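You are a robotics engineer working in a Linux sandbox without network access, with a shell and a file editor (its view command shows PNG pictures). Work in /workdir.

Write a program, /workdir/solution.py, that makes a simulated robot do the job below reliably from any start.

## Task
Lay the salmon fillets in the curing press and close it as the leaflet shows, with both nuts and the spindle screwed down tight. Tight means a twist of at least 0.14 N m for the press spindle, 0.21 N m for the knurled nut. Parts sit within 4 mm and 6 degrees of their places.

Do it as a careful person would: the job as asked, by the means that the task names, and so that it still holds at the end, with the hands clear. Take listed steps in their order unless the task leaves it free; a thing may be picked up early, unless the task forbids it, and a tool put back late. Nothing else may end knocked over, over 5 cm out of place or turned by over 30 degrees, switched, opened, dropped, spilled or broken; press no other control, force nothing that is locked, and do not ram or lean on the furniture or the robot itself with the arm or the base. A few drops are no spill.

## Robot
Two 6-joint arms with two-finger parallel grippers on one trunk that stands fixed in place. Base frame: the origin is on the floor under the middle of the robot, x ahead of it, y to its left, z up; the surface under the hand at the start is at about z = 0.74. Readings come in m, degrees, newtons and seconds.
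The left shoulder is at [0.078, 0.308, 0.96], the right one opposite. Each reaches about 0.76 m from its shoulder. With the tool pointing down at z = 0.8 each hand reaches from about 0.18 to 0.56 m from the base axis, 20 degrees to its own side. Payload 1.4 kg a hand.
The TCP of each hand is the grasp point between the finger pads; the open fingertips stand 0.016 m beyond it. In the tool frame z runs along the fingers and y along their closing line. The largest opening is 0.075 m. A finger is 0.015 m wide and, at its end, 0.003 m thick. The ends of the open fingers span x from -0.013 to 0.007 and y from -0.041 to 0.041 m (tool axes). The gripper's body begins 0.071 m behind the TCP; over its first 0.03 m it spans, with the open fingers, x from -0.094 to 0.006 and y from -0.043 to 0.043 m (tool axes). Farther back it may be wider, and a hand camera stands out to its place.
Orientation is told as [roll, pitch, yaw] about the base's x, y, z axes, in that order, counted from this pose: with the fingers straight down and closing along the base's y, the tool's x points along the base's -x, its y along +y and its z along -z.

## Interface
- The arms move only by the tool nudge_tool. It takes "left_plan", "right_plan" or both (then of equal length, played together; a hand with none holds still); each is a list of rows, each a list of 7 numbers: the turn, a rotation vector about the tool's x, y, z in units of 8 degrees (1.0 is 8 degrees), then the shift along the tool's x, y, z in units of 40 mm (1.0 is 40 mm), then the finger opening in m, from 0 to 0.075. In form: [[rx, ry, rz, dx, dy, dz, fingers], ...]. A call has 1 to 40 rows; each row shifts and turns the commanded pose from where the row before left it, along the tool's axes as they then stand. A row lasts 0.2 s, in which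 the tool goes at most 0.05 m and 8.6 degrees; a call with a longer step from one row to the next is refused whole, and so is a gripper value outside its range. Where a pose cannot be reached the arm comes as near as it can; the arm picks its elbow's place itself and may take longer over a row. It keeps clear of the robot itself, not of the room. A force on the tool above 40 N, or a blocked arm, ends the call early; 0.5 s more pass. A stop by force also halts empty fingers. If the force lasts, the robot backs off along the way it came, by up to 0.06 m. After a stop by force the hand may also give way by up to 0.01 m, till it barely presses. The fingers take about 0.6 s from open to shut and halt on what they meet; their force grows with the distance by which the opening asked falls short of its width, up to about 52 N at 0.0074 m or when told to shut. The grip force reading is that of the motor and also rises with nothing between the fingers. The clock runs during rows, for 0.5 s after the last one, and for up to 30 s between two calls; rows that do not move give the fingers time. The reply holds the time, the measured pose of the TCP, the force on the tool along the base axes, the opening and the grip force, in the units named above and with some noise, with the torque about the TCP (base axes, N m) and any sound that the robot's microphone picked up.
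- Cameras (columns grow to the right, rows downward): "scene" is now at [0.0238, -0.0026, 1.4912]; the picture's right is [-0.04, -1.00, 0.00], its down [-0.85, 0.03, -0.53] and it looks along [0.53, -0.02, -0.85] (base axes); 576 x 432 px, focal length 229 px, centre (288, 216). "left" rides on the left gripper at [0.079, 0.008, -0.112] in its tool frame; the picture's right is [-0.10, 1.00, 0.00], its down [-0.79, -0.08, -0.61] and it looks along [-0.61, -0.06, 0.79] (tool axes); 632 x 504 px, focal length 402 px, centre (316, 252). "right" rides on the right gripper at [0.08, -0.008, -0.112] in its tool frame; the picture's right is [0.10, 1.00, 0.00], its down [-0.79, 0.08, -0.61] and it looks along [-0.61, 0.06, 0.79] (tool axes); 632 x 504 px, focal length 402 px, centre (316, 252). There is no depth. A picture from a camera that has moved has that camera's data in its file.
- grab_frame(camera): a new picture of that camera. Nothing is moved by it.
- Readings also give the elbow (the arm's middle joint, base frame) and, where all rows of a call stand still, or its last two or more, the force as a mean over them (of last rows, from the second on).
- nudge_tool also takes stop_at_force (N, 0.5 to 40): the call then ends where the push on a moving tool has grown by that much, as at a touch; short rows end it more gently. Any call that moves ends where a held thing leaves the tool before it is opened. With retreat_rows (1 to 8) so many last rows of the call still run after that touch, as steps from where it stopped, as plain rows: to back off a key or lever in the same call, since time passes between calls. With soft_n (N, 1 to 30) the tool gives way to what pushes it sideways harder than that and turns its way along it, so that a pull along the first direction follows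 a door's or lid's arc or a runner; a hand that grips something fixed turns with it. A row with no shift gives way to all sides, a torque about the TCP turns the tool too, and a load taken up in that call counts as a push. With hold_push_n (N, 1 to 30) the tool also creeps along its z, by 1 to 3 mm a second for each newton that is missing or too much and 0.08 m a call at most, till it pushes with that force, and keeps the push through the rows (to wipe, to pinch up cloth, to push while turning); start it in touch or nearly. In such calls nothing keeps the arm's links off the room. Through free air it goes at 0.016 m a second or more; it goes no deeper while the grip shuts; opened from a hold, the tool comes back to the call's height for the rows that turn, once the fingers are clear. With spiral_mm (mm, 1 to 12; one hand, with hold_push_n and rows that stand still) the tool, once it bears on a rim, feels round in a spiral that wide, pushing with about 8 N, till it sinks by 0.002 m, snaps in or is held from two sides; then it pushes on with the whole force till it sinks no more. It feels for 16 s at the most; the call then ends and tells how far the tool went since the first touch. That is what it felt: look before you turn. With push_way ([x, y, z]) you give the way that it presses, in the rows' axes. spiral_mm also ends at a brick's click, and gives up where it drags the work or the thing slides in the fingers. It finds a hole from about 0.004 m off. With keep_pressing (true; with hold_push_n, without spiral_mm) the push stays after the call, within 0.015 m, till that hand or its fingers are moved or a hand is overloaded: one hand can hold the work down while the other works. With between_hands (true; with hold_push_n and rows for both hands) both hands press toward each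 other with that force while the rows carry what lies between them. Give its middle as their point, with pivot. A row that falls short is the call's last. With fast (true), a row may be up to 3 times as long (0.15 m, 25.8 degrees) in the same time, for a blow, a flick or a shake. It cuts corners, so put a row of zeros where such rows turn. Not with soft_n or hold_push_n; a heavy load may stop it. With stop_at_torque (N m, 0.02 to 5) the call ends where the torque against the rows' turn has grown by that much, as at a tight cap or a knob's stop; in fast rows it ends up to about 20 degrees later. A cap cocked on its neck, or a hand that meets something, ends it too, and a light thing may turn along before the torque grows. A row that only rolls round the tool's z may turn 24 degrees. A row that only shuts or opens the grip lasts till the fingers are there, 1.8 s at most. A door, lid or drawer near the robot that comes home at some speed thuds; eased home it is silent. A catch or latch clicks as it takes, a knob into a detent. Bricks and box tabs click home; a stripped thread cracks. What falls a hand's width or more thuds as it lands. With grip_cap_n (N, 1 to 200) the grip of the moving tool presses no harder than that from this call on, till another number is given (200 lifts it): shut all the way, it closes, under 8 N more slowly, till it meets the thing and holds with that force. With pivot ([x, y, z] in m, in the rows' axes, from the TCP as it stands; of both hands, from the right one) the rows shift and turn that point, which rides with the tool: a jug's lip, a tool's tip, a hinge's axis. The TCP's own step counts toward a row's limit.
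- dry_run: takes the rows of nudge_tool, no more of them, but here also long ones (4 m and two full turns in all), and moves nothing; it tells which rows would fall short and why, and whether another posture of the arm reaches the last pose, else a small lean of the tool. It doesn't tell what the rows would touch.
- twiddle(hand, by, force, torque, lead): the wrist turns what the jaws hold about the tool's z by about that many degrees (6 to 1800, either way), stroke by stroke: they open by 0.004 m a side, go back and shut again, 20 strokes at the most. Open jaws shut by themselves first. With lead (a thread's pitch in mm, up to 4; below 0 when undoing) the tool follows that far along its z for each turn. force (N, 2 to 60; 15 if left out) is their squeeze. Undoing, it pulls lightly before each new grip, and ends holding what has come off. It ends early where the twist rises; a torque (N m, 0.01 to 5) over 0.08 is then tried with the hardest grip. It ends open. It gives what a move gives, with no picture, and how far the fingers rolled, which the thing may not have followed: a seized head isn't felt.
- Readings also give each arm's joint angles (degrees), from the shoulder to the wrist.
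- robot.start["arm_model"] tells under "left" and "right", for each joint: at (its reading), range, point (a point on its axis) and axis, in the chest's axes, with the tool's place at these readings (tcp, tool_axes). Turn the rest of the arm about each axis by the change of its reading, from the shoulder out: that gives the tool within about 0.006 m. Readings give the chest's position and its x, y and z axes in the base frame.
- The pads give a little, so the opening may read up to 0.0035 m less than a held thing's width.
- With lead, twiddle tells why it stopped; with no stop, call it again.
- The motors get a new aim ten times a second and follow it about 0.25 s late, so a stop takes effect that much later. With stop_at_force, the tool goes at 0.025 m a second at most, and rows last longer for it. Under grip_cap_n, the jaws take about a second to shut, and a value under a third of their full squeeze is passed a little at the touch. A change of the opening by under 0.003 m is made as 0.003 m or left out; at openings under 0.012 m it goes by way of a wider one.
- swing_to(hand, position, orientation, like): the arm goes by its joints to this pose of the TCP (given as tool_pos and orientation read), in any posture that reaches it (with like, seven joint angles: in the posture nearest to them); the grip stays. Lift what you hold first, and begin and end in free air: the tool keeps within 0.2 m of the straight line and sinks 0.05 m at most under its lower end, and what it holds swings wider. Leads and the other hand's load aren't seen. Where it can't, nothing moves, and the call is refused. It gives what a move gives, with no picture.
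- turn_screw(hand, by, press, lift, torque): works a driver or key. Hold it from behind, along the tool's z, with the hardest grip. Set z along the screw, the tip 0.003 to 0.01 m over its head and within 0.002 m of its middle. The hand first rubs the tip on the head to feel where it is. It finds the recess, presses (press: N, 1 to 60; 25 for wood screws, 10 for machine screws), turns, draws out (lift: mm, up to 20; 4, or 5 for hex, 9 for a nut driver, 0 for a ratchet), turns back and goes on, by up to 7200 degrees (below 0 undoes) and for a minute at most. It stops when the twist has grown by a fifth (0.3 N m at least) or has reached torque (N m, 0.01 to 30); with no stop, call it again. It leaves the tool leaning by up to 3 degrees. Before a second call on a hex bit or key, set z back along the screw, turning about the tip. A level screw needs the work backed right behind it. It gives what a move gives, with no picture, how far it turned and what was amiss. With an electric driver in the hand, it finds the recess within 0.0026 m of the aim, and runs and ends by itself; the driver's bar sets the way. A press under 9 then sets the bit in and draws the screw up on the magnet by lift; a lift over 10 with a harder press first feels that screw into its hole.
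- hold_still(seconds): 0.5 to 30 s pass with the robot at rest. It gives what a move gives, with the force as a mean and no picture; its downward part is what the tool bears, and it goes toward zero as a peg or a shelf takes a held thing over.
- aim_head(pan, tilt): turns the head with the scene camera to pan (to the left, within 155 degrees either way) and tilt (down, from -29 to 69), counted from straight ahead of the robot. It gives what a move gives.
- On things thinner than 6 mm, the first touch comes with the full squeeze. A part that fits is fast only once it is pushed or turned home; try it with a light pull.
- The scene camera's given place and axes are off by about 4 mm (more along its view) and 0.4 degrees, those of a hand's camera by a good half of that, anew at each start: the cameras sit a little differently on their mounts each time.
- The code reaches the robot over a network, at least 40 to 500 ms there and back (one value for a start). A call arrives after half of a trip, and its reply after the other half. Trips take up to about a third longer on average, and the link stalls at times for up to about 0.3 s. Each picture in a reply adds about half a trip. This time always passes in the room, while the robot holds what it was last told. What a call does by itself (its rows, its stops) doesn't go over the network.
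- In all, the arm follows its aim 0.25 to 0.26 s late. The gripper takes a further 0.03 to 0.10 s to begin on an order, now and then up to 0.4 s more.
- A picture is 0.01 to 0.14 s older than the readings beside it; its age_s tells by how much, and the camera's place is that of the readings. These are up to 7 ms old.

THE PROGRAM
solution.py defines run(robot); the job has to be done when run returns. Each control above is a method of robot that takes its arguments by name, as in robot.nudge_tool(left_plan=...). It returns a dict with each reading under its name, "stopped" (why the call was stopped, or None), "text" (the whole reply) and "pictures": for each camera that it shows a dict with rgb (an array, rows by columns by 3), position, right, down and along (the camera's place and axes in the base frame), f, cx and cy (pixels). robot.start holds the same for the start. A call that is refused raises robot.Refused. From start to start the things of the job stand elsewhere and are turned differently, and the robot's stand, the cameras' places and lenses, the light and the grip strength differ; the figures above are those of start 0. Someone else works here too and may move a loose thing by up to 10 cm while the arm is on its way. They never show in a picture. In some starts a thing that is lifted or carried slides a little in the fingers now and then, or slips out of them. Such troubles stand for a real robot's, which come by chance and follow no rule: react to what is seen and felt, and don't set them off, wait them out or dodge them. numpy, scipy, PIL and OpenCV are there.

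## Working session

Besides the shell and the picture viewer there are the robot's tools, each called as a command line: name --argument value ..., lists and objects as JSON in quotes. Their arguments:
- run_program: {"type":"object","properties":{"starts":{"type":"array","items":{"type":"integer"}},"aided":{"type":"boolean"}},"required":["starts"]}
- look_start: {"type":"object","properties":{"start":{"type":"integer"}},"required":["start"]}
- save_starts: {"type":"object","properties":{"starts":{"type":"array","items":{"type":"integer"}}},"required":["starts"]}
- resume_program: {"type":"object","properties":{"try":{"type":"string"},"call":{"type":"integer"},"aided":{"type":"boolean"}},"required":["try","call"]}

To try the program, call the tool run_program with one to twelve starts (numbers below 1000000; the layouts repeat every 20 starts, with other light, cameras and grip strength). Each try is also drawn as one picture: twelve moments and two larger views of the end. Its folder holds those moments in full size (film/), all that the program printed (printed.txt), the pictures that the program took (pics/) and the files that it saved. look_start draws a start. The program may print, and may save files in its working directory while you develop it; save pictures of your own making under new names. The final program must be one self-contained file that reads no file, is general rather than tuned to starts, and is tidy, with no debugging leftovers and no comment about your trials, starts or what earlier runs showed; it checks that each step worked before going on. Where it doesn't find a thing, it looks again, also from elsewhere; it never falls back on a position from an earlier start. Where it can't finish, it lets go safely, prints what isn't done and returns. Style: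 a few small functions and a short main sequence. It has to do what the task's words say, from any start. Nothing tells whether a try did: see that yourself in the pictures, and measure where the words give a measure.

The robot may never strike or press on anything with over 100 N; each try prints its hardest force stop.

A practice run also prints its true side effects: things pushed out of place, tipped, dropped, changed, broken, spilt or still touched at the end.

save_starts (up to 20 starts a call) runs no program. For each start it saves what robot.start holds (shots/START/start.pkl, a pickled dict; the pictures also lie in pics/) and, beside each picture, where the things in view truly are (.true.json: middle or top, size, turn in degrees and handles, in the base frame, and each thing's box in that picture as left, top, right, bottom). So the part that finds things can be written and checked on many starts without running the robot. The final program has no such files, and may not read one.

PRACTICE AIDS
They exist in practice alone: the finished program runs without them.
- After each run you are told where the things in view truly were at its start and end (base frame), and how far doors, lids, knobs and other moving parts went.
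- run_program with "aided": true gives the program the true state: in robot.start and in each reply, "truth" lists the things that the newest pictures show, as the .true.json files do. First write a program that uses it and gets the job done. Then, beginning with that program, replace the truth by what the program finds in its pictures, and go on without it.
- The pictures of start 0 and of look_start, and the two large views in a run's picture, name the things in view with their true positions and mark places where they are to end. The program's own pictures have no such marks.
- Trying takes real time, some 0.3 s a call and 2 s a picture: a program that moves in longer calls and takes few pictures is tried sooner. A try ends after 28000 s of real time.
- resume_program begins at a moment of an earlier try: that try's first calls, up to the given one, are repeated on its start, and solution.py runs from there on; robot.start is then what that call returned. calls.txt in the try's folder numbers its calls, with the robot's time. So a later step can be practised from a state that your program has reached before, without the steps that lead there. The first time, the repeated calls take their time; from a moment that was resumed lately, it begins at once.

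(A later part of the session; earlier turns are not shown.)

```bash
cd /workdir && cat src/a_*.py src/b_*.py
```

```text
"""Packs the curing press as its leaflet shows and screws it down.

Every part has a small solid model. Its outline is fitted in the pictures, and one Kalman filter keeps the
parts' poses together with the arms' own errors. Grips and paths are chosen by reach and clearance.
Poses are 4x4 matrices in the base frame, lengths are metres (mm in the tables) and angles degrees.
"""
import collections
import contextlib
import copy
import functools
import itertools

import cv2
import numpy as np
from numpy.linalg import inv, norm, solve
from scipy.spatial.transform import Rotation

TABLE = .74
UP = np.array([0, 0, 1.])
DOWNWARD = np.diag([-1., 1., -1., 1.])


class Trouble(Exception):
    """A step did not work."""


# ---------------------------------------------------------------- poses

def frame(R=np.eye(3), p=(0, 0, 0)):
    T = np.eye(4)
    T[:3, :3], T[:3, 3] = R, p
    return T


def shift(x=0., y=0., z=0.):
    return frame(p=(x, y, z))


def spin(axis, degrees):
    T = np.eye(4)
    i, j = {'x': (1, 2), 'y': (2, 0), 'z': (0, 1)}[axis]
    T[i, i] = T[j, j] = np.cos(np.radians(degrees))
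    T[j, i] = np.sin(np.radians(degrees))
    T[i, j] = -T[j, i]
    return T


def twist(x):
    """The pose for a shift x[:3] and a rotation vector x[3:] in radians."""
    return frame(cv2.Rodrigues(np.array(x[3:], float))[0], x[:3])


def untwist(T):
    return np.r_[T[:3, 3], Rotation.from_matrix(T[:3, :3]).as_rotvec()]


def adjoint(T):
    R = T[:3, :3]
    return np.block([[R, np.cross(T[:3, 3], R.T).T], [0 * R, R]])


def apply(T, points):
    return np.asarray(points) @ T[:3, :3].T + T[:3, 3]


def heading(v):
    return np.degrees(np.arctan2(v[1], v[0]))


def wrap(degrees, period=360):
    return (degrees + period / 2) % period - period / 2


def lean(T):
    return np.degrees(np.arccos(np.clip(T[2, 2], -1, 1)))


def level(T, z):
    """T set flat at the height z."""
    return shift(T[0, 3], T[1, 3], z) @ spin('z', heading(T[:3, 0]))


def between(A, B, steps):
    """Even steps from A, left out, to B."""
    x = untwist(inv(A) @ B)
    return [A @ twist(x * i / steps) for i in range(1, steps + 1)]


def hand_pose(p, azimuth, tilt, roll=0.):
    """The tool at p, leaning from straight down by tilt toward the azimuth, and rolled about itself."""
    return shift(*p) @ spin('z', azimuth) @ spin('y', -tilt) @ spin('z', roll) @ DOWNWARD


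def spread(mm, degrees):
    """Standard deviations of a pose."""
    return np.r_[np.ones(3) * mm / 1000, np.radians(np.ones(3) * degrees)]


# ---------------------------------------------------------------- models of the parts

def slab(a, b, z0, z1, marks, r=0., x=0., y=0.):
    """An a by b prism with corners rounded by r. Its marks: s solid, t top rim, b bottom rim, v sides,
    h rim of a hole, o only the outline shows, r all edges are rounded by r, k six lobes."""
    return np.array([x, y, a / 2, b / 2, r, z0, z1]) / 1000, marks


def drum(d, z0, z1, marks, x=0., y=0.):
    return slab(d, d, z0, z1, marks, d / 2, x, y)


def contour(x, y, a, b, r):
    arc = np.linspace(0, np.pi / 2, 8 if r else 1)
    corners = np.array([[1, 1], [-1, 1], [-1, -1], [1, -1]]) * [a - r, b - r] + [x, y]
    points = np.vstack([c + r * np.c_[np.cos(arc + k * np.pi / 2), np.sin(arc + k * np.pi / 2)]
                        for k, c in enumerate(corners)])
    return points[norm(points - np.roll(points, 1, 0), axis=1) > 1e-6]


def edges_of(size, marks):
    """Rows of point, direction, the two faces' normals, whether it shows only as an outline, and its radius."""
    x, y, a, b, r, z0, z1 = size
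    radius = r if 'r' in marks else 0.
    ring = contour(x, y, a - radius, b - radius, r - radius)
    if 'k' in marks:
        ring *= 1 + .07 * np.cos(6 * np.arctan2(ring[:, 1:], ring[:, :1]))
    z0, z1 = z0 + radius, z1 - radius
    sides = np.roll(ring, -1, 0) - ring
    normals = np.c_[sides[:, 1], -sides[:, 0], 0 * sides[:, 0]] / norm(sides, axis=1)[:, None]
    lines = []
    for p, side, n, before in zip(ring, sides, normals, np.roll(normals, 1, 0)):
        if 't' in marks or 'h' in marks:
            lines.append((np.r_[p, z1], np.r_[side, 0], UP, UP if 'h' in marks else n, 'o' in marks))
        if 'b' in marks:
            lines.append((np.r_[p, z0], np.r_[side, 0], -UP, n, 'o' in marks))
        if 'v' in marks:
            lines.append((np.r_[p, z0], UP * (z1 - z0), before, n, r > 0))
    return [np.r_[p + d * (i + .5) / count, d / norm(d), n1, n2, smooth, radius]
            for p, d, n1, n2, smooth in lines for count in [max(1, round(norm(d) / .002))] for i in range(count)]


def faces_of(size):
    """The planes that bound a solid, with a sphere round it."""
    x, y, a, b, r, z0, z1 = size
    angles = np.arange(0, 2 * np.pi, np.pi / (10 if r else 2))
    n = np.c_[np.cos(angles), np.sin(angles), 0 * angles]
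    offsets = n[:, :2] @ [x, y] + abs(n[:, :2]) @ [a - r, b - r] + r
    return (np.vstack([n, UP, -UP]), np.r_[offsets, z1, -z0],
            np.array([x, y, (z0 + z1) / 2]), norm([a, b, (z1 - z0) / 2]))


def skin_of(size, step):
    """Points on a solid's top, bottom and sides."""
    x, y, a, b, r, z0, z1 = size
    axes = [np.linspace(lo, hi, 2 + int((hi - lo) / step)) for lo, hi in ((-a, a), (-b, b), (z0, z1))]
    points = np.array(list(itertools.product(*axes)))
    points = points[(abs(points[:, 0]) == a) | (abs(points[:, 1]) == b) | np.isin(points[:, 2], (z0, z1))]
    core = np.clip(points[:, :2], [r - a, r - b], [a - r, b - r])
    out = points[:, :2] - core
    points[:, :2] = core + out * np.minimum(1, r / (norm(out, axis=1, keepdims=True) + 1e-9)) + [x, y]
    return points


class Kind:
    """A sort of part: its colour, its model and how rough that is (mm), the turn after which it looks the
    same (0 if round), and the ways in which it can lie on the table."""

    def __init__(self, name, colour, pieces, period=180, rough=.15, rests=(np.eye(4),)):
        self.name, self.colour, self.period, self.rough, self.rests = name, colour, period, rough, rests
        self.body, self.pieces = pieces[0][0], pieces
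        self.height, self.bears = max(size[6] for size, _ in pieces), self.body[2] > .04
        self.edges = np.array([row for piece in pieces for row in edges_of(*piece)])
        self.solids = np.array([size for size, marks in pieces if 's' in marks])
        self.faces = [faces_of(size) for size in self.solids]
        self.radius = max(norm(centre) + r for _, _, centre, r in self.faces)
        self.skin = np.vstack([skin_of(size, max(.01, self.radius / 15)) for size in self.solids])
        self.box = (self.skin.max(0) + self.skin.min(0)) / 2, np.ptp(self.skin, axis=0) / 2

    def stances(self):
        """The poses in which it may lie at a spot."""
        step = np.clip(.7 / self.radius, 4, 15)
        return [spin('z', turn) @ rest for rest in self.rests
                for turn in np.arange(0, 360 if lean(rest) else self.period or 1, step)
                if self is not LEAFLET or abs(wrap(turn)) < 15]

    def distance(self, points):
        """Signed distance of points in the part's frame from the part."""
        x, y, a, b, r, z0, z1 = self.solids.T[:, :, None]
        dx, dy = abs(points[:, 0] - x) - a + r, abs(points[:, 1] - y) - b + r
        flat = np.hypot(np.maximum(dx, 0), np.maximum(dy, 0)) + np.minimum(np.maximum(dx, dy), 0) - r
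        dz = np.maximum(points[:, 2] - z1, z0 - points[:, 2])
        return (np.hypot(np.maximum(flat, 0), np.maximum(dz, 0)) + np.minimum(np.maximum(flat, dz), 0)).min(0)

    def hides(self, eye, points):
        """Which points the part hides from the eye, all in the part's frame."""
        hidden = np.zeros(len(points), bool)
        length = norm(points - eye, axis=1)
        rays = (points - eye) / length[:, None]
        for normals, offsets, centre, radius in self.faces:
            k = np.flatnonzero(norm(centre - eye) ** 2 - (rays @ (centre - eye)) ** 2 < radius ** 2)
            slope = rays[k] @ normals.T + 1e-12
            t = (offsets - .0003 - normals @ eye) / slope
            enter, leave = np.where(slope < 0, t, 0).max(1), np.where(slope > 0, t, 9).min(1)
            hidden[k] |= enter < np.minimum(leave, length[k] - .0005)
        return hidden


ENDS = (-1, 1)
STUD_X = 118
BASE = Kind('press base', 'wood', [
    slab(280, 150, 3.6, 24, 'stbvr', 2.4),
    *(drum(17.9, 24, 128.2, 'stbv', s * STUD_X) for s in ENDS),
    *(drum(7.7, 128.2, 163, 'sv', s * STUD_X) for s in ENDS),
    *(drum(7.3, 24, 28, 'sbv', s * x, y) for s in ENDS for x, y in ((97.4, 0), (60, 64.5), (60, -64.5)))])
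DISH = Kind('curing dish', 'blue', [
    slab(183.8, 117.4, .3, 35.8, 'tbv', 10.5), slab(179, 112.6, 0, 35.8, 'h', 9), slab(184, 118, 0, 4, 's', 11),
    *(slab(174, 2.4, 0, 35.7, 's', y=s * 57.5) for s in ENDS),
    *(slab(2.4, 108, 0, 35.7, 's', x=s * 90.7) for s in ENDS)], rough=.4)
RACK = Kind('drain rack', 'white', [
    slab(172.2, 106.3, 0, 8.3, 'st'), *(slab(5, 79.4, 0, 8.3, 'h', x=16 * i) for i in range(-4, 5)),
    *(slab(3, 32, 8.3, 58, 'stv', x=s * 84) for s in ENDS)])
SACHET = Kind('juniper sachet', 'linen', [slab(70, 22.3, -.3, 18.3, 'stbvor', 7.8)], rough=.4)
FILLET = Kind('salmon fillet', 'salmon', [slab(93, 47.7, -.2, 26.6, 'stbvor', 2.7)], rough=.6)
LEMON = Kind('lemon slice', 'yellow', [drum(41.7, .3, 9.7, 'stbv')], 0, .25)
CUCUMBER = Kind('cucumber slice', 'green', [drum(40.9, .3, 9.8, 'stbv')], 0, .25)
PLATE = Kind('press plate', 'white', [slab(156, 103.8, .6, 7.4, 'stbv'), drum(27, 7.4, 25.9, 'stbv')])
CAP = Kind('thrust cap', 'steel', [drum(37.3, .2, 14.1, 'stbv')], 0)
BEAM = Kind('press beam', 'wood', [
    slab(272, 38.1, .4, 20, 'stbv'), drum(12.5, 0, 20, 'h'), *(drum(9, 0, 20, 'h', s * STUD_X) for s in ENDS)])
COLLAR = Kind('collar', 'red', [drum(27.7, 1, 8.9, 'stbv'), drum(8.8, 0, 8.9, 'h')], 0, .25)
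NUT = Kind('knurled nut', 'brass', [drum(29.6, 5.1, 16.1, 'stbv'), drum(8.1, 0, 16.1, 'h'), drum(16, 0, 5, 's')], 0)
LYING = shift(-.06, 0, .0058) @ spin('y', 74)
SPINDLE = Kind('press spindle', 'black', [
    drum(45, 60.2, 74, 'stbvok'), drum(21.3, 50.3, 60.2, 'sbvo'), drum(11, 0, 50.3, 'sbvo')], 60, .4, (LYING, np.eye(4)))
BLOCK = Kind('spindle block', 'wood', [slab(60, 60, 0, 33.8, 'stbv'), drum(13.3, 0, 33.8, 'h')], 90, .3)
BOARD = Kind('cutting board', 'blue salmon yellow green', [slab(260, 125, 0, 8, 'st', 3)], rough=1.2)
LEAFLET = Kind('leaflet', 'white', [slab(297, 420, -4, 0, 'st', x=148.5)], 360, 6, (shift(z=.004) @ spin('y', -60),))


# ---------------------------------------------------------------- what is believed, and how surely

class Belief:
    """The joint covariance of everything that is estimated. Each node corrects itself by a slice of the state."""

    def __init__(self):
        self.nodes, self.cov = [], np.zeros((0, 0))

    def add(self, node, sigma):
        node.at = np.arange(len(sigma)) + len(self.cov)
        self.cov = np.pad(self.cov, (0, len(sigma)))
        self.nodes.append(node)
        self.loosen(node.at, sigma)

    def loosen(self, at, sigma, keep=0.):
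        """Keeps only a share of what is known about these states."""
        self.cov[at] *= keep
        self.cov[:, at] *= keep
        self.cov[at, at] += (1 - keep ** 2) * np.square(sigma)

    def reset(self, node, sigma, axes=np.eye(3)):
        """Forgets what was known of a pose; its doubt is now sigma along these axes."""
        self.loosen(node.at, np.zeros(6))
        A = adjoint(frame(axes))
        self.cov[np.ix_(node.at, node.at)] = A @ np.diag(sigma ** 2) @ A.T

    def widen(self, node, sigma):
        self.cov[node.at, node.at] += sigma ** 2

    def fuse(self, H, info, evidence):
        gain = self.cov @ H.T @ inv(np.eye(6) + info @ H @ self.cov @ H.T)
        step = gain @ evidence
        for node in self.nodes:
            node.correct(step[node.at])
        self.cov -= gain @ info @ H @ self.cov
        self.cov = (self.cov + self.cov.T) / 2


class Thing:
    """A part. Its place counts from its carrier: the hand that holds it, or the base once it is in the press."""

    def __init__(self, kind, place=shift(z=-1)):
        self.kind, self.place, self.carrier = kind, place, None

    @property
    def held(self):
        return isinstance(self.carrier, Chain)

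    @property
    def pose(self):
        return self.carrier.pose @ self.place if self.carrier else self.place

    def sensitivity(self):
        return adjoint(self.pose)

    def correct(self, step):
        self.place = self.place @ twist(step)


class Head:
    """The scene camera."""
    SIGMA = spread((4, 4, 7), .4)

    def __init__(self, belief):
        self.name, self.error, self.told, self.white = 'scene', np.zeros(6), np.eye(4), None
        belief.add(self, self.SIGMA)

    @property
    def camera(self):
        return self.told @ twist(self.error)

    def take_place(self, told):
        self.told = told

    def sensitivity(self):
        return adjoint(self.camera)

    def correct(self, step):
        self.error += step


# ---------------------------------------------------------------- pictures

# The share of an outline that lies on edges, the error of its pose, and what the picture tells of that error.
Fit = collections.namedtuple('Fit', 'share error info evidence')


class Sight:
    """What the camera of an arm or of the head has in view."""

    def __init__(self, picture, owner):
        self.owner, self.f, self.centre = owner, picture['f'], np.array([picture['cx'], picture['cy']]) - .5
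        self.free = np.pad(np.ones(np.array(picture['rgb'].shape[:2]) - 6, np.uint8), 3)

    def pixels(self, points):
        """Where points in the camera's frame show."""
        return points[..., :2] / np.maximum(points[..., 2:], .01) * self.f + self.centre

    def project(self, points):
        """Where points of the room show."""
        return self.pixels(apply(inv(self.owner.camera), points))

    def sample(self, image, pixels):
        x, y = (np.clip(np.round(pixels[..., i]).astype(int), 0, image.shape[1 - i] - 1) for i in (0, 1))
        return image[y, x]

    def cover(self, points):
        """Masks a convex body, given in the camera's frame."""
        hull = cv2.convexHull(np.round(self.pixels(points)).astype(np.int32))
        cv2.fillConvexPoly(self.free, hull, 0)
        cv2.polylines(self.free, [hull], True, 0, 6)

    def visible(self, points, things):
        """Which points of the room are in plain view."""
        camera = self.owner.camera
        local = apply(inv(camera), points)
        k = np.flatnonzero((local[:, 2] > .03) & (self.sample(self.free, self.pixels(local)) > 0))
        for thing in things:
            if len(k):
                back = inv(thing.pose)
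                k = k[~thing.kind.hides(apply(back, camera[:3, 3]), apply(back, points[k]))]
        return k

    def outline(self, thing, things):
        """The thing's edge points in view and their directions, in its own frame."""
        pose, rows = thing.pose, thing.kind.edges
        C = inv(self.owner.camera) @ pose
        points, along, n1, n2 = (rows[:, i:i + 3] for i in (0, 3, 6, 9))
        rays = inv(C)[:3, 3] - points
        first, second = (rays * n1).sum(1) > 0, (rays * n2).sum(1) > 0
        out = np.where((first == second)[:, None], n1 + n2, np.cross(along, rays))
        out *= (np.sign((out * (n1 + n2)).sum(1)) / (norm(out, axis=1) + 1e-9))[:, None]
        points = points + out * rows[:, 13:]
        k = np.flatnonzero(np.where(rows[:, 12] > 0, first != second, first | second))
        cells = np.round(self.pixels(apply(C, points[k])) / 2.5).astype(int) @ [1, 9999]
        k = k[np.unique(cells, return_index=True)[1]]
        if thing.kind is SPINDLE:
            k = k[~thing.kind.hides(inv(C)[:3, 3], (points + .0025 * out - rays)[k])]
        k = k[self.visible(apply(pose, points[k]), [t for t in things if t is not thing or not rows[0, 12]])]
        return points[k], along[k]

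    def trace(self, points, along, C):
        """Pixels, normals, and how the edges move along their normals as the thing shifts and turns."""
        local = apply(C, points)
        pixels = self.pixels(local)
        tangent = self.pixels(local + 1e-4 * along @ C[:3, :3].T) - pixels
        n = tangent[:, ::-1] * [1, -1] / (norm(tangent, axis=1, keepdims=True) + 1e-9)
        g = self.f / local[:, 2:] * np.c_[n, -(n * local[:, :2]).sum(1) / local[:, 2]] @ C[:3, :3]
        return pixels, n, np.c_[g, np.cross(points, g)]

    def promise(self, thing, things):
        """What a picture from here would tell of the thing's pose."""
        points, along = self.outline(thing, things)
        J = self.trace(points, along, inv(self.owner.camera) @ thing.pose)[2]
        return J.T @ J * self.trust(thing, len(points))

    def trust(self, thing, count):
        """The weight of an outline point. Neighbours err alike, so many of them tell no more than a dozen."""
        blur = thing.kind.rough / 1000 * self.f / norm(thing.pose[:3, 3] - self.owner.camera[:3, 3])
        return 12 / max(count, 40) / (.1 + blur ** 2)


class View(Sight):
    """A picture."""

    def __init__(self, picture, owner):
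        super().__init__(picture, owner)
        self.rgb, self.tints = picture['rgb'], None
        U, _, V = np.linalg.svd(np.c_[picture['right'], picture['down'], picture['along']])
        owner.take_place(frame(U @ V, picture['position']))
        smooth = cv2.GaussianBlur(self.rgb.astype(np.float32) + 25, (0, 0), .8)
        grey = smooth.mean(2, keepdims=True)
        self.image = grey + 2 * (smooth - grey)
        gx, gy = (cv2.Sobel(self.image, cv2.CV_32F, *o, scale=.125) / grey for o in ((1, 0), (0, 1)))
        xx, xy, yy = (gx * gx).mean(2), (gx * gy).mean(2), (gy * gy).mean(2)
        size = np.sqrt(xx + yy) + 1e-6
        self.grain = np.dstack([xx - yy, 2 * xy]) / (size * (size + .03))[..., None]

    def blank(self, image, things):
        """The image with the hand and these things wiped out."""
        image = image * self.free
        for thing in things:
            local = apply(inv(self.owner.camera) @ thing.pose, skin_of(thing.kind.body, .02))
            if (local[:, 2] > .03).any():
                cv2.fillConvexPoly(image, cv2.convexHull(self.pixels(local[local[:, 2] > .03]).round().astype(np.int32)), 0)
        return image

    def edges(self, pixels, n, reach):
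        """The offset along n to the likeliest edge, and its contrast."""
        d = np.arange(-reach - 1, reach + 1.01, .5)
        line = pixels[:, None] + n[:, None] * d[:, None]
        profile = sum(cv2.remap(self.image, (line + o * n[:, None, ::-1] * [1, -1]).astype(np.float32), None,
                                cv2.INTER_LINEAR, borderMode=cv2.BORDER_REPLICATE) for o in (-1, 0, 1))
        slope = np.sqrt(((profile[:, 2:] - profile[:, :-2]) ** 2).mean(2))
        peak = (slope[:, 1:-1] >= slope[:, 2:]) & (slope[:, 1:-1] > slope[:, :-2])
        contrast = peak * slope[:, 1:-1] / profile[:, 2:-2].mean(2)
        i, j = np.arange(len(n)), (np.sqrt(contrast) * np.exp(-(d[2:-2] / reach) ** 2)).argmax(1)
        a, b, c = slope[i, j], slope[i, j + 1], slope[i, j + 2]
        offset = d[j + 2] + .25 * (a - c) / np.minimum(a - 2 * b + c, -1e-9) * peak[i, j]
        return offset, contrast[i, j] * self.sample(self.free, pixels)

    def slide(self, points, along, C, cov, reach):
        """Tries likely poses and shifts in the picture; gives the pixels where the outline lies best on edges."""
        grain = cv2.GaussianBlur(self.grain * self.free[..., None], (0, 0), .8 + reach / 40)
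        grain = np.pad(grain, ((reach, reach), (reach, reach), (0, 0)))
        middle = self.pixels(apply(C, points)).mean(0)
        far = np.hypot(*np.ogrid[-reach:reach + 1, -reach:reach + 1]) / reach
        draws = np.random.default_rng(0).multivariate_normal(np.zeros(6), cov, min(reach, 40), check_valid='ignore')
        best = (-np.inf, None)
        for error in [np.zeros(6), *draws]:
            pixels, n, _ = self.trace(points, along, C @ twist(error))
            pixels += middle - pixels.mean(0)
            k = np.flatnonzero(self.sample(self.free, pixels))[::1 + len(n) // 150]
            score = np.zeros(far.shape)
            for (x, y), (a, b) in zip(np.round(pixels[k]).astype(int), n[k]):
                score += grain[y:y + 2 * reach + 1, x:x + 2 * reach + 1] @ np.float32([a * a - b * b, 2 * a * b])
            score = score / (len(k) + 1) - .06 * far ** 2
            if score.max() > best[0]:
                best = score.max(), pixels + np.unravel_index(score.argmax(), score.shape)[::-1] - reach
        return best[1]

    def refine(self, points, along, C, prior, error, reaches):
        """Draws the outline onto the nearest edges."""
        for reach in reaches:
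            pixels, n, J = self.trace(points, along, C @ twist(error))
            offset, contrast = self.edges(pixels, n, reach)
            weight = np.minimum(contrast / .06, 1) ** 2 / (1 + (offset / (.4 * reach)) ** 2) ** 2
            info = J.T @ (J * weight[:, None])
            evidence = J.T @ (weight * offset) + info @ error
            error = solve(info + prior, evidence)
        return Fit(np.mean(np.minimum(contrast / .03, 1) ** 2 * (abs(offset) < 1.2)), error, info, evidence)

    def fit(self, points, along, C, cov):
        """Fits an outline whose pose C is off by cov, from where it is and from where it slides to."""
        prior, error = inv(cov), np.zeros(6)
        J = self.trace(points, along, C)[2]
        doubt = np.sqrt(((J @ cov) * J).sum(1).max())
        reaches = (8, 8, 6, 5, 4, 3, 3, 2, 2)[0 if doubt > 8 else 3 if doubt > 3 else 5:]
        fits = [self.refine(points, along, C, prior, error, reaches)]
        if doubt > 1.2 and fits[0].share < .93:
            goal = self.slide(points, along, C, cov, int(min(3 * doubt + 2, 90)))
            for _ in range(3):
                pixels, n, J = self.trace(points, along, C @ twist(error))
                error = error + solve(J.T @ J + prior, J.T @ ((goal - pixels) * n).sum(1) - prior @ error)
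            fits.append(self.refine(points, along, C, prior, error, reaches))
        return max(fits, key=lambda fit: fit.share - .003 * fit.error @ prior @ fit.error)
```

```bash
cd /workdir && cat src/c_*.py src/d_*.py src/e_*.py
```

```text
# ---------------------------------------------------------------- the arms

JOINT_RANGE = np.array([[-148, -88, 2, -88, 2, -118.], [66, 118, 154, 88, 178, 118.]])
MOUNTS = {'left': twist([.08, .0089, -.1116, -.4961, -.5473, 1.6017]),
          'right': twist([.0798, -.0078, -.1115, -.5331, -.4835, 1.4154])}
OPEN = .075
FINGER_Z = np.array([16, 12, 6, 0, -8, -20, -32, -44, -56, -71.])
FINGER_THICK = np.array([2.75, 3.5, 4.5, 5.6, 6.9, 11.2, 16.3, 21.2, 25.8, 30])
FINGER_BACK = np.array([-3, -7.6, -13.4, -18.5, -25.5, -36.3, -47.5, -58, -72, -92])
HAND = [skin_of(size, 1) for size, _ in (slab(104, 100, -240, -62, '', x=-44), slab(95, 36, -130, -95, '', x=47))]


def finger(width, side):
    """The four corners of each section of a finger, in the tool's frame."""
    inner = .15 + np.maximum(0, -FINGER_Z) * .065
    corners = ((6.8, FINGER_THICK), (6.8, inner), (FINGER_BACK, inner), (FINGER_BACK, .7 * inner + .3 * FINGER_THICK))
    return np.stack([np.c_[x + 0 * y, side * (y + 500 * width), FINGER_Z] for x, y in corners], 1) / 1000


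class Chain:
    """An arm's kinematics, with the errors between what its motors read and where its hand is:
    joint offsets, sag under its weight, a shift and turn of the whole arm, and a rest that fades as it moves."""
    REST = spread(.7, .17)
    SIGMA = np.r_[np.radians([.7, .7, .7, 3, 3, 3]), np.radians([.1, .15, .7, 1]), spread(9, .6), REST]

    def __init__(self, name, belief):
        belief.add(self, self.SIGMA)
        self.belief, self.name, self.side, self.white = belief, name, 1 if name == 'left' else -1, None
        self.error, self.mount = np.zeros(len(self.SIGMA)), MOUNTS[name]
        self.shoulder = np.array([.06, .3 * self.side, .96])
        self.q, self.width = np.zeros(6), OPEN

    def links(self, q):
        s = self.side
        steps = (shift(*self.shoulder) @ spin('z', -s * q[0]), shift(.02) @ spin('y', q[1]),
                 shift(z=.264) @ spin('y', q[2] - 90), shift(.245, 0, .06) @ spin('y', q[3] - 90),
                 shift(z=-.074) @ spin('x', s * (q[4] - 90)), spin('z', s * q[5]), shift(-.044, 0, -.1663) @ DOWNWARD)
        return np.array(list(itertools.accumulate(steps, np.matmul)))

    def axes(self, links):
        """Each joint's motion as a twist about the origin, in columns."""
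        a = links[range(6), :3, [2, 1, 1, 1, 0, 2]] * np.array([-1, 1, 1, 1, 1, 1])[:, None]
        a[[0, 4, 5]] *= self.side
        return np.c_[np.cross(links[:6, :3, 3], a), a].T

    def solve(self, T):
        """The joint angles that read as T, and the reach to spare."""
        wrist = apply(T, [-.044, 0, -.1663]) - self.shoulder
        azimuth = heading(wrist)
        M = spin('z', -azimuth) @ T @ DOWNWARD
        pitch, yaw, roll = np.arctan2(M[0, 2], M[2, 2]), -np.arcsin(M[1, 2]), np.arctan2(M[1, 0], M[1, 1])
        out, up = norm(wrist[:2]) - .02 + .074 * np.sin(pitch), wrist[2] + .074 * np.cos(pitch)
        upper, fore, span = .264, np.hypot(.245, .06), np.hypot(out, up)
        bend = np.arccos(np.clip((span ** 2 - upper ** 2 - fore ** 2) / (2 * upper * fore), -1, 1))
        q1 = np.arctan2(out, up) - np.arctan2(fore * np.sin(bend), upper + fore * np.cos(bend))
        q2 = bend + np.arctan2(.06, .245)
        q = np.degrees([0, q1, q2, pitch + np.pi - q1 - q2, np.pi / 2 + self.side * yaw, self.side * roll])
        q[0] = -self.side * azimuth
        return q, upper + fore - span

    def weight(self, q):
        """The torque of the arm's weight on the shoulder, elbow and first two wrist joints."""
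        links = self.links(q)
        p = links[:, :3, 3]
        centres = np.array([(p[1] + p[2]) / 2, (p[2] + p[3]) / 2, (p[3] + p[4]) / 2, p[4] * .55 + p[6] * .45])
        forces = np.outer([1.3, 1, .45, 1.1], -9.8 * UP)
        loads = np.cumsum(np.c_[forces, np.cross(centres, forces)][::-1], 0)[::-1]
        return (self.axes(links)[:, 1:5].T * loads).sum(1)

    def slack(self, q):
        return np.degrees(self.error[:6] + np.r_[0, self.error[6:10] * self.weight(q), 0])

    def stance(self):
        return shift(*self.shoulder) @ twist(self.error[10:16]) @ shift(*-self.shoulder)

    def true_pose(self, q):
        return self.stance() @ self.links(q + self.slack(q))[6] @ twist(self.error[16:])

    def joints(self, T):
        """The readings at which the tool truly is at T, or None if it cannot get there."""
        q, spare = self.solve(inv(self.stance()) @ T @ twist(-self.error[16:]))
        if spare < .002:
            return None
        q = q - self.slack(q - np.degrees(self.error[:6]))
        return q if q[2] > 22 and (q > JOINT_RANGE[0] + 2).all() and (q < JOINT_RANGE[1] - 2).all() else None

    @property
    def tool(self):
        return self.true_pose(self.q)

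    pose = tool

    @property
    def camera(self):
        return self.tool @ self.mount

    def take_place(self, told):
        self.q = self.solve(told @ inv(MOUNTS[self.name]))[0]

    def sensitivity(self):
        axes = self.axes(self.links(self.q + self.slack(self.q)))
        return np.c_[axes, axes[:, 1:5] * self.weight(self.q), adjoint(shift(*self.shoulder)), adjoint(self.tool)]

    def correct(self, step):
        self.error += step

    def mask_hand(self, view):
        bodies = [np.vstack(pair) for side in ENDS for f in [finger(self.width, side)] for pair in zip(f, f[1:])]
        if view.owner is self:
            half = max(.046, self.width / 2 + .03)
            bodies.append([(.006, side * half, z) for side in ENDS for z in (-.0615, -.13)])
        else:
            bodies += HAND
        for body in bodies:
            points = apply(inv(view.owner.camera) @ self.tool, body)
            if points[:, 2].min() > .015:
                view.cover(points)

    def find_mount(self, view):
        """Where the camera truly sits, from the open fingers in its picture."""
        lines = [line for side in ENDS for f in [finger(OPEN, side)] for line in (f[:-1, 0], f[1:-2, 2], f[0, :2])]
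        points = np.array([a + (b - a) * t for line in lines for a, b in zip(line, line[1:]) for t in np.arange(.06, 1, .125)])
        along = np.repeat([(b - a) / norm(b - a) for line in lines for a, b in zip(line, line[1:])], 8, 0)
        C = inv(MOUNTS[self.name])
        k = view.pixels(apply(C, points))[:, 1] < 365
        A = adjoint(MOUNTS[self.name])
        fit = view.fit(points[k], along[k], C, A @ np.diag(spread(2.2, .1) ** 2) @ A.T)
        self.mount = inv(C @ twist(fit.error))
        return fit.share


# ---------------------------------------------------------------- finding and following the parts

# Mean and spread of log(R/G), log(B/G) and log(G), counted from the table's grey.
COLOURS = {
    'table': ((0, -.01, -.1), (.03, .05, .3)), 'wood': ((.19, -.34, 0), (.05, .09, .35)),
    'blue': ((-.27, .6, -.5), (.15, .25, .5)), 'white': ((.015, -.07, .38), (.04, .05, .16)),
    'salmon': ((.7, -.78, -.35), (.2, .22, .4)), 'yellow': ((.1, -.8, .25), (.06, .25, .22)),
    'green': ((-.14, -.63, .2), (.09, .2, .45)), 'linen': ((.06, -.16, .15), (.04, .05, .17)),
    'red': ((.95, -.1, -.8), (.3, .2, .5)), 'black': ((0, -.05, -1.4), (.1, .12, .45)),
    'brass': ((.3, -1.05, -.35), (.12, .3, .45)), 'steel': ((.05, -.11, -.35), (.04, .07, .3))}
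SLOPES = np.array([(s * np.cos(a), s * np.sin(a)) for s in np.arange(0, .45, .03) for a in np.arange(24) * np.pi / 12])


class World:
    """The parts as far as they are known, and a grid of places on the table."""

    def __init__(self):
        self.belief, self.things, self.rim = Belief(), [], None
        self.grid = np.array([(x, y, TABLE) for x in np.arange(.2, .92, .004) for y in np.arange(-.7, .7, .004)])

    def of(self, kind):
        return [thing for thing in self.things if thing.kind is kind]

    def add(self, kind):
        thing = Thing(kind)
        self.belief.add(thing, np.ones(6))
        return thing

    def forget(self, thing):
        self.things = [other for other in self.things if other is not thing]

    def find_table(self, view):
        """Cuts the grid down to the table's top."""
        grey = view.sample(self.tint(view, 'table'), view.project(self.grid)) > .5
        grey = cv2.erode(grey.reshape(len(np.unique(self.grid[:, 0])), -1).astype(np.uint8), np.ones((3, 3)))
        _, labels, stats, _ = cv2.connectedComponentsWithStats(grey)
        large = 1 + np.flatnonzero(stats[1:, cv2.CC_STAT_AREA] > .1 * stats[1:, cv2.CC_STAT_AREA].max())
        box = cv2.boxPoints(cv2.minAreaRect(cv2.findNonZero(np.isin(labels, large).astype(np.uint8))))
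        self.grid = self.grid[cv2.fillConvexPoly(0 * grey, box.round().astype(np.int32), 1).ravel() > 0]
        self.rim = cv2.convexHull(np.float32(self.grid[:, :2]))

    def ground(self, points, without=None):
        """The height of whatever lies topmost at these places."""
        z = np.full(len(points), TABLE)
        for thing in self.things:
            if thing is not without and not thing.held and thing.kind.bears and lean(thing.pose) < 5:
                local = apply(inv(thing.pose), points)
                for x, y, a, b, _, _, top in thing.kind.solids[thing.kind.solids[:, 2:4].min(1) > .015]:
                    inside = (abs(local[:, 0] - x) < a) & (abs(local[:, 1] - y) < b)
                    z[inside] = np.maximum(z[inside], thing.pose[2, 3] + top)
        return z

    def rested(self, thing, T):
        """The pose that the thing takes when it is let down at T, and whether the ground there is uneven."""
        if lean(T) > 45 or thing.kind.radius > .08:
            return T, False
        foot = apply(level(T, 0), skin_of(thing.kind.body * [1, 1, 1, 1, 1, 0, 0], .003))
        ground = self.ground(foot, thing)
        heights = (ground - SLOPES @ (foot - T[:3, 3])[:, :2].T).max(1)
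        best = np.argmin(heights + .002 * norm(SLOPES, axis=1))
        tipped = twist([0, 0, 0, SLOPES[best, 1], -SLOPES[best, 0], 0])
        return shift(T[0, 3], T[1, 3], heights[best]) @ tipped @ spin('z', heading(T[:3, 0])), np.ptp(ground) > .003

    def lay(self, thing, T, mm, degrees):
        """Takes the thing to be lying at about T."""
        pose, uneven = self.rested(thing, T)
        z, tilt = (1.5, 6) if uneven else (1, 2) if lean(T) > 45 else (.5 if pose[2, 3] > TABLE + .002 else .2, .25)
        self.hand_over(thing, None, pose, spread((mm, mm, z), (tilt, tilt, degrees)))
        if thing.kind is SPINDLE:
            self.belief.cov[thing.at[5], thing.at[5]] = .1

    def hand_over(self, thing, carrier, pose, sigma):
        """The thing is now at this pose, give or take sigma along the room's axes, and moves with the carrier."""
        thing.place, thing.carrier = inv(carrier.pose) @ pose if carrier else pose, carrier
        self.belief.reset(thing, sigma, pose[:3, :3].T)

    def attach(self, thing, arm, site):
        """The thing is now between the fingers, which draw the site to their middle and square it up."""
        held = inv(arm.tool) @ thing.pose @ site
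        turn = np.cross(held[:3, 1], [0, 1, 0])
        held = shift(held[0, 3], 0, held[2, 3]) @ twist([0, 0, 0, *turn]) @ frame(held[:3, :3])
        self.hand_over(thing, arm, arm.tool @ held @ inv(site), spread(.5, .6))
        self.unsettle(thing, 1 + 15 * norm(turn), 1.5)

    def unrest(self, thing, mm, degrees):
        """The covariance of a slide and turn: about the pads if the thing is held, else on its ground."""
        if thing.held:
            A = adjoint(inv(thing.place) @ shift(z=.008))
            sigma = spread((mm, mm / 4, mm), (degrees / 4, degrees, degrees / 4))
        else:
            A, tip = adjoint(frame(thing.pose[:3, :3].T)), .4 * (thing.kind in SITES and thing.pose[2, 3] > TABLE + .002)
            sigma = spread((mm, mm, mm * tip), np.array([tip, tip, 1]) * degrees / max(1, thing.kind.radius / .06))
        return A @ np.diag(sigma ** 2) @ A.T

    def unsettle(self, thing, mm, degrees):
        self.belief.cov[np.ix_(thing.at, thing.at)] += self.unrest(thing, mm, degrees)

    def coupling(self, observer, thing):
        """How the thing's pose, counted from a camera's bearer or from another thing, depends on the state."""
        H = np.zeros((6, len(self.belief.cov)))
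        A = adjoint(inv(thing.pose))
        H[:, thing.at] = np.eye(6)
        H[:, observer.at] -= A @ observer.sensitivity()
        if thing.carrier:
            H[:, thing.carrier.at] += A @ thing.carrier.sensitivity()
        return H

    def tint(self, view, colour):
        """Each pixel's likelihood of having that colour."""
        if view.tints is None:
            shade = np.log(cv2.GaussianBlur(view.rgb, (0, 0), .5).astype(np.float32) + 8)
            shade = shade @ np.float32([[1, 0, 0], [-1, -1, 1], [0, 1, 0]])
            bare = self.grid[::23][(abs(self.grid[::23, :2] - [.56, 0]) < [.24, .45]).all(1)]
            bare = bare[view.visible(bare, self.things)]
            if view.owner.white is None or len(bare) > 250:
                view.owner.white = np.median(view.sample(shade, view.project(bare)), 0)
            odds = {name: (1 + (((shade - view.owner.white - np.float32(mean)) / np.float32(sd)) ** 2).sum(2) / 6) ** -5
                    for name, (mean, sd) in COLOURS.items()}
            total = sum(odds.values()) + .003
            view.tints = {name: p / total for name, p in odds.items()}
        return sum(view.tints[name] for name in colour.split())

    def match(self, view, thing, outline, doubt=0):
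        """Fits the thing's outline in the view. Gives how well it fits and the update called for."""
        H, C = self.coupling(view.owner, thing), inv(view.owner.camera) @ thing.pose
        fit = view.fit(*outline, C, H @ self.belief.cov @ H.T + np.diag(spread(.1, .05) ** 2) + doubt)
        floor = np.diag((thing.kind.rough / 1500 / np.repeat([1, thing.kind.radius], 3)) ** 2)
        weight = inv(np.eye(6) / view.trust(thing, len(outline[0])) + fit.info @ floor)
        return fit.share, (H, weight @ fit.info, weight @ fit.evidence)

    def measure(self, view, thing, least=.55):
        """Updates the belief from the thing's outline. Gives how well that fits, or None if it is hidden.
        The thing is taken to have slid only where that fits clearly better."""
        outline = view.outline(thing, self.things)
        count, slid = len(outline[0]), (0, 0)
        if count < 10:
            return None
        share, update = self.match(view, thing, outline)
        slides = [(3, 6)] + [(7, 18)] * (thing.held or thing.kind is BASE) + [(25, 40)] * bool(thing.kind is BASE and share < .45)
        for slide in slides * (count > 40):
            needed = max(share + .05 + 1 / count ** .5, .62)
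            if needed < .95 and (other := self.match(view, thing, outline, self.unrest(thing, *slide)))[0] > needed:
                (share, update), slid = other, slide
        if share > least:
            self.unsettle(thing, *slid)
            self.belief.fuse(*update)
        return share

    def review(self, view):
        """Measures the things in view, the plainest first. Gives how well each fits."""
        counts = {thing: len(view.outline(thing, self.things)[0]) / thing.kind.rough ** .5 for thing in self.things}
        shares = {thing: self.measure(view, thing) for thing in sorted(counts, key=counts.get)[::-1] if counts[thing]}
        return {thing: share for thing, share in shares.items() if share is not None}

    def places(self, view, thing, near):
        """Poses at which the picture has the thing's colour and not round it, best first."""
        kind = thing.kind
        grid = self.grid if near is None else self.grid[norm(self.grid[:, :2] - near[:2], axis=1) < .14]
        grid = np.c_[grid[:, :2], self.ground(grid, thing)][::1 + 2 * (kind.radius > .08)]
        tint = view.blank(self.tint(view, kind.colour), [
            t for t in self.things if t is not thing and (t.kind.colour in kind.colour or t.kind is LEAFLET)])
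        x, y, a, b, r, z0, z1 = kind.body
        z, gap = (z0 + z1) / 2, .005 + .4 * (z1 - z0)
        inner = np.random.default_rng(0).permutation(skin_of((x, y, .9 * a, .9 * b, .9 * r, z, z), a / 4))[:80]
        ring = skin_of((x, y, a + gap, b + gap, r + gap, z, z), a / 3)
        ring = np.unique(ring[kind.distance(ring) > .9 * gap], axis=0)
        found, stances = [], kind.stances()
        for T in stances:
            def seen(spots, points):
                return view.sample(tint, view.project(spots[:, None] + apply(T, points))).mean(1)
            spots = grid[seen(grid, inner[:6]) > .15]
            score = seen(spots, inner) - seen(spots, ring)
            for _ in range(1 + 6 // len(stances)):
                if score.max(initial=0) > .12:
                    spot = spots[score.argmax()]
                    found.append((score.max(), shift(*spot) @ T))
                    score[norm(spots - spot, axis=1) < .012] = 0
        found.sort(key=lambda item: -item[0])
        return [item for item in found if item[0] > .5 * found[0][0]][:26 if kind is SPINDLE else 7]

    def find(self, view, thing, near=None):
        """Searches the picture for the thing, anywhere or near a place."""
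        before, trials = (thing.place, self.belief.cov.copy()), []
        least = .4 if isinstance(view.owner, Head) else .68
        for score, T in self.places(view, thing, near):
            self.lay(thing, T, 4, 5)
            outline = view.outline(thing, self.things)
            share, update = self.match(view, thing, outline) if len(outline[0]) >= 10 else (0, None)
            if share > least and score + 1.5 * share > 1.2:
                trials.append(((score + 1.5 * share - 1) * len(outline[0]) ** .5, T, update))
        if not trials:
            thing.place, self.belief.cov = before
            return False
        _, T, update = max(trials, key=lambda trial: trial[0])
        self.lay(thing, T, 30, 10)
        self.belief.fuse(*update)
        self.unsettle(thing, 700 * norm(T[:3, 3] - view.owner.camera[:3, 3]) / view.f, 2)
        self.things += [thing] * (thing not in self.things)
        return True


# ---------------------------------------------------------------- moving the arms

class Arm(Chain):
    """An arm that goes to true poses. Its joints stick, so the aim leads each moving joint by its play.
    Rows give only changes, so where the aim stands is learnt from where the arm comes to rest."""
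    PLAY = np.array([.06, .26, .15, .55, .48, .46])
    LARGE = np.array([1, 1, 1, 0, 0, 0])

    def __init__(self, robot, name, belief):
        super().__init__(name, belief)
        self.robot, self.opening, self.load, self.grip, self.other, self.ahead = robot, OPEN, None, None, None, []
        self.home = hand_pose((.22, .48 * self.side, 1.03), 48 * self.side, 10)
        self.sample = robot.start['pictures'][name]
        self.read(robot.start)
        self.aim, self.gain, self.touching = self.q, 1, False

    @property
    def holding(self):
        return self.width > .4 * self.grip.width

    def read(self, reply):
        R = Rotation.from_euler('xyz', reply[f'{self.name}_orientation'], degrees=True).as_matrix()
        self.q = self.solve(frame(R, reply[f'{self.name}_tool_pos']) @ DOWNWARD)[0]
        self.width = reply[f'{self.name}_width']
        self.force, self.torque = (np.array(reply[f'{self.name}_{key}']) for key in ('force', 'wrist_torque'))

    def rows(self, aims):
        poses = [self.links(q)[6] for q in (self.aim, *aims)]
        for A, B in zip(poses, poses[1:]):
            x = untwist(inv(A) @ B)
            steps = [A, *between(A, B, 1 + int(max(norm(x[:3]) / .048, np.degrees(norm(x[3:])) / 8.4)))]
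            for x in (untwist(inv(a) @ b) for a, b in zip(steps, steps[1:])):
                yield np.r_[np.degrees(x[3:]) / 8, x[:3] / .04, self.opening].tolist()

    def send(self, aims, **options):
        """Plays joint aims as rows. Gives why they were stopped, if they were."""
        before, rows = self.q, list(self.rows(aims))
        for first in range(0, len(rows), 40):
            try:
                reply = self.robot.nudge_tool(**{f'{self.name}_plan': rows[first:first + 40]}, **options)
            except self.robot.Refused as refusal:
                reply = dict(self.robot.hold_still(seconds=.5), stopped=str(refusal))
            if stopped := reply['stopped'] or 'short by' in reply['text'] and 'a row fell short':
                break
        self.read(reply)
        self.aim, self.gain = (self.q, 1) if stopped else (aims[-1], self.gain)
        keep = np.exp(-norm(self.q - before) / 40)
        self.error[16:] *= keep
        self.belief.loosen(self.at[16:], self.REST, keep)
        return stopped

    def paced(self, path, step, degrees):
        """Joint aims from here along a path, a step or so many degrees apart."""
        fine, cost = [self.q], [0]
        for goal in path:
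            for q in np.linspace(fine[-1], goal, 2 + int(abs(goal - fine[-1]).max() / 3))[1:]:
                x = untwist(inv(self.links(fine[-1])[6]) @ self.links(q)[6])
                cost.append(cost[-1] + max(norm(x[:3]) / step, np.degrees(norm(x[3:])) / degrees, 1e-6))
                fine.append(q)
        marks = np.linspace(0, cost[-1], int(cost[-1]) + 2)[1:]
        aims, lead, last = [], np.zeros(6), self.q
        for q in np.transpose([np.interp(marks, cost, column) for column in np.transpose(fine)]):
            moved = abs(q - last) > .05
            lead, last = np.where(moved, np.sign(q - last) * self.PLAY, lead), np.where(moved, q, last)
            aims.append(q + lead)
        return aims

    def follow(self, path, step, touch=False, rest=3, degrees=7, **options):
        """Goes along a path of joint angles and comes to rest, in free air or in touch with something,
        which bends the arm."""
        aims = self.paced(path, step, degrees)
        stopped = self.send(aims + aims[-1:] * rest, **options)
        if touch or self.touching:
            self.belief.cov[self.at[16:], self.at[16:]] += (1.5 * self.REST) ** 2
        self.touching = touch
        if stopped:
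            raise Trouble(f'the {self.name} arm was stopped: {stopped}')
        if rest and not touch:
            lag = path[-1] - self.q
            self.aim = self.aim - lag + (1 - self.gain) * np.clip(lag, -self.PLAY - .2, self.PLAY + .2)
            self.gain = max(.15, self.gain / (1 + self.gain))

    def travel(self, legs, opening):
        """Follows the legs of a route; the fingers take their new opening once the first is done."""
        for path, step in legs:
            if path:
                self.follow(path, step, rest=3 * (path[-1] is legs[-1][0][-1]))
            self.opening = opening

    def line(self, *goals):
        """The joint angles along straight lines through these poses."""
        path = [self.joints(T) for A, B in zip((self.tool, *goals), goals) for x in [untwist(inv(A) @ B)]
                for T in between(A, B, 1 + int(max(norm(x[:3]) / .01, norm(x[3:]) / .1)))]
        if path[-1] is None:
            raise Trouble(f'the {self.name} arm cannot reach that far')
        return [q for q in path if q is not None]

    def glide(self, goal, step=.01, touch=False):
        self.follow(self.line(goal), step, touch)

    def slope(self, points):
        """How points of the hand move with the joints (m per degree), in rows of three."""
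        axes = np.radians(self.sensitivity()[:, :6].T)
        return np.vstack([(axes[:, :3] + np.cross(axes[:, 3:], p)).T for p in apply(self.tool, points)])

    def creep(self, point, moves):
        """Shifts a point of the hand, in touch, through small offsets with the large joints alone, which stick least."""
        steps = np.linalg.pinv(self.slope([point]) * self.LARGE, 1e-3)
        self.follow([self.q + steps @ move for move in moves], .003, True)

    def miss(self, goal, points):
        """How far points of the hand are from where they are with the tool at the goal; height counts half."""
        return (apply(goal, points) - apply(self.tool, points)) * [1, 1, .5]

    def trim(self, goal, points, within):
        """Works the miss off by small steps, with the wrist only while the hand's bearing is wrong."""
        for tries in range(4):
            miss, J = self.miss(goal, points), self.slope(points) * np.tile([1, 1, .5], len(points))[:, None]
            large, whole = (solve(K.T @ K + 1e-8 * np.eye(6), K.T @ miss.ravel()) for K in (J * self.LARGE, J))
            left = norm(miss - (J @ large).reshape(-1, 3), axis=1).max()
            if left > within * (1 + .5 * tries) and tries < 3:
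                self.follow(self.line(goal) if abs(whole).max() > 2 else [self.q + whole], .01)
            elif norm((J @ large).reshape(-1, 3).mean(0)) > within * (.9 + .15 * tries):
                self.follow([self.q + large], .01)
            else:
                return

    def jaws(self, opening, **options):
        self.opening = float(min(opening, OPEN))
        self.send([self.aim] * 2, **options)

    def let_go(self, opening):
        """Opens; in touch the aim is first taken back to where the arm is, so that it does not spring."""
        if self.touching:
            self.send([self.q] * 2)
        self.jaws(opening)

    def view(self):
        view = View(self.robot.grab_frame(camera=self.name)['pictures'][self.name], self)
        self.mask_hand(view)
        self.other.mask_hand(view)
        return view
```

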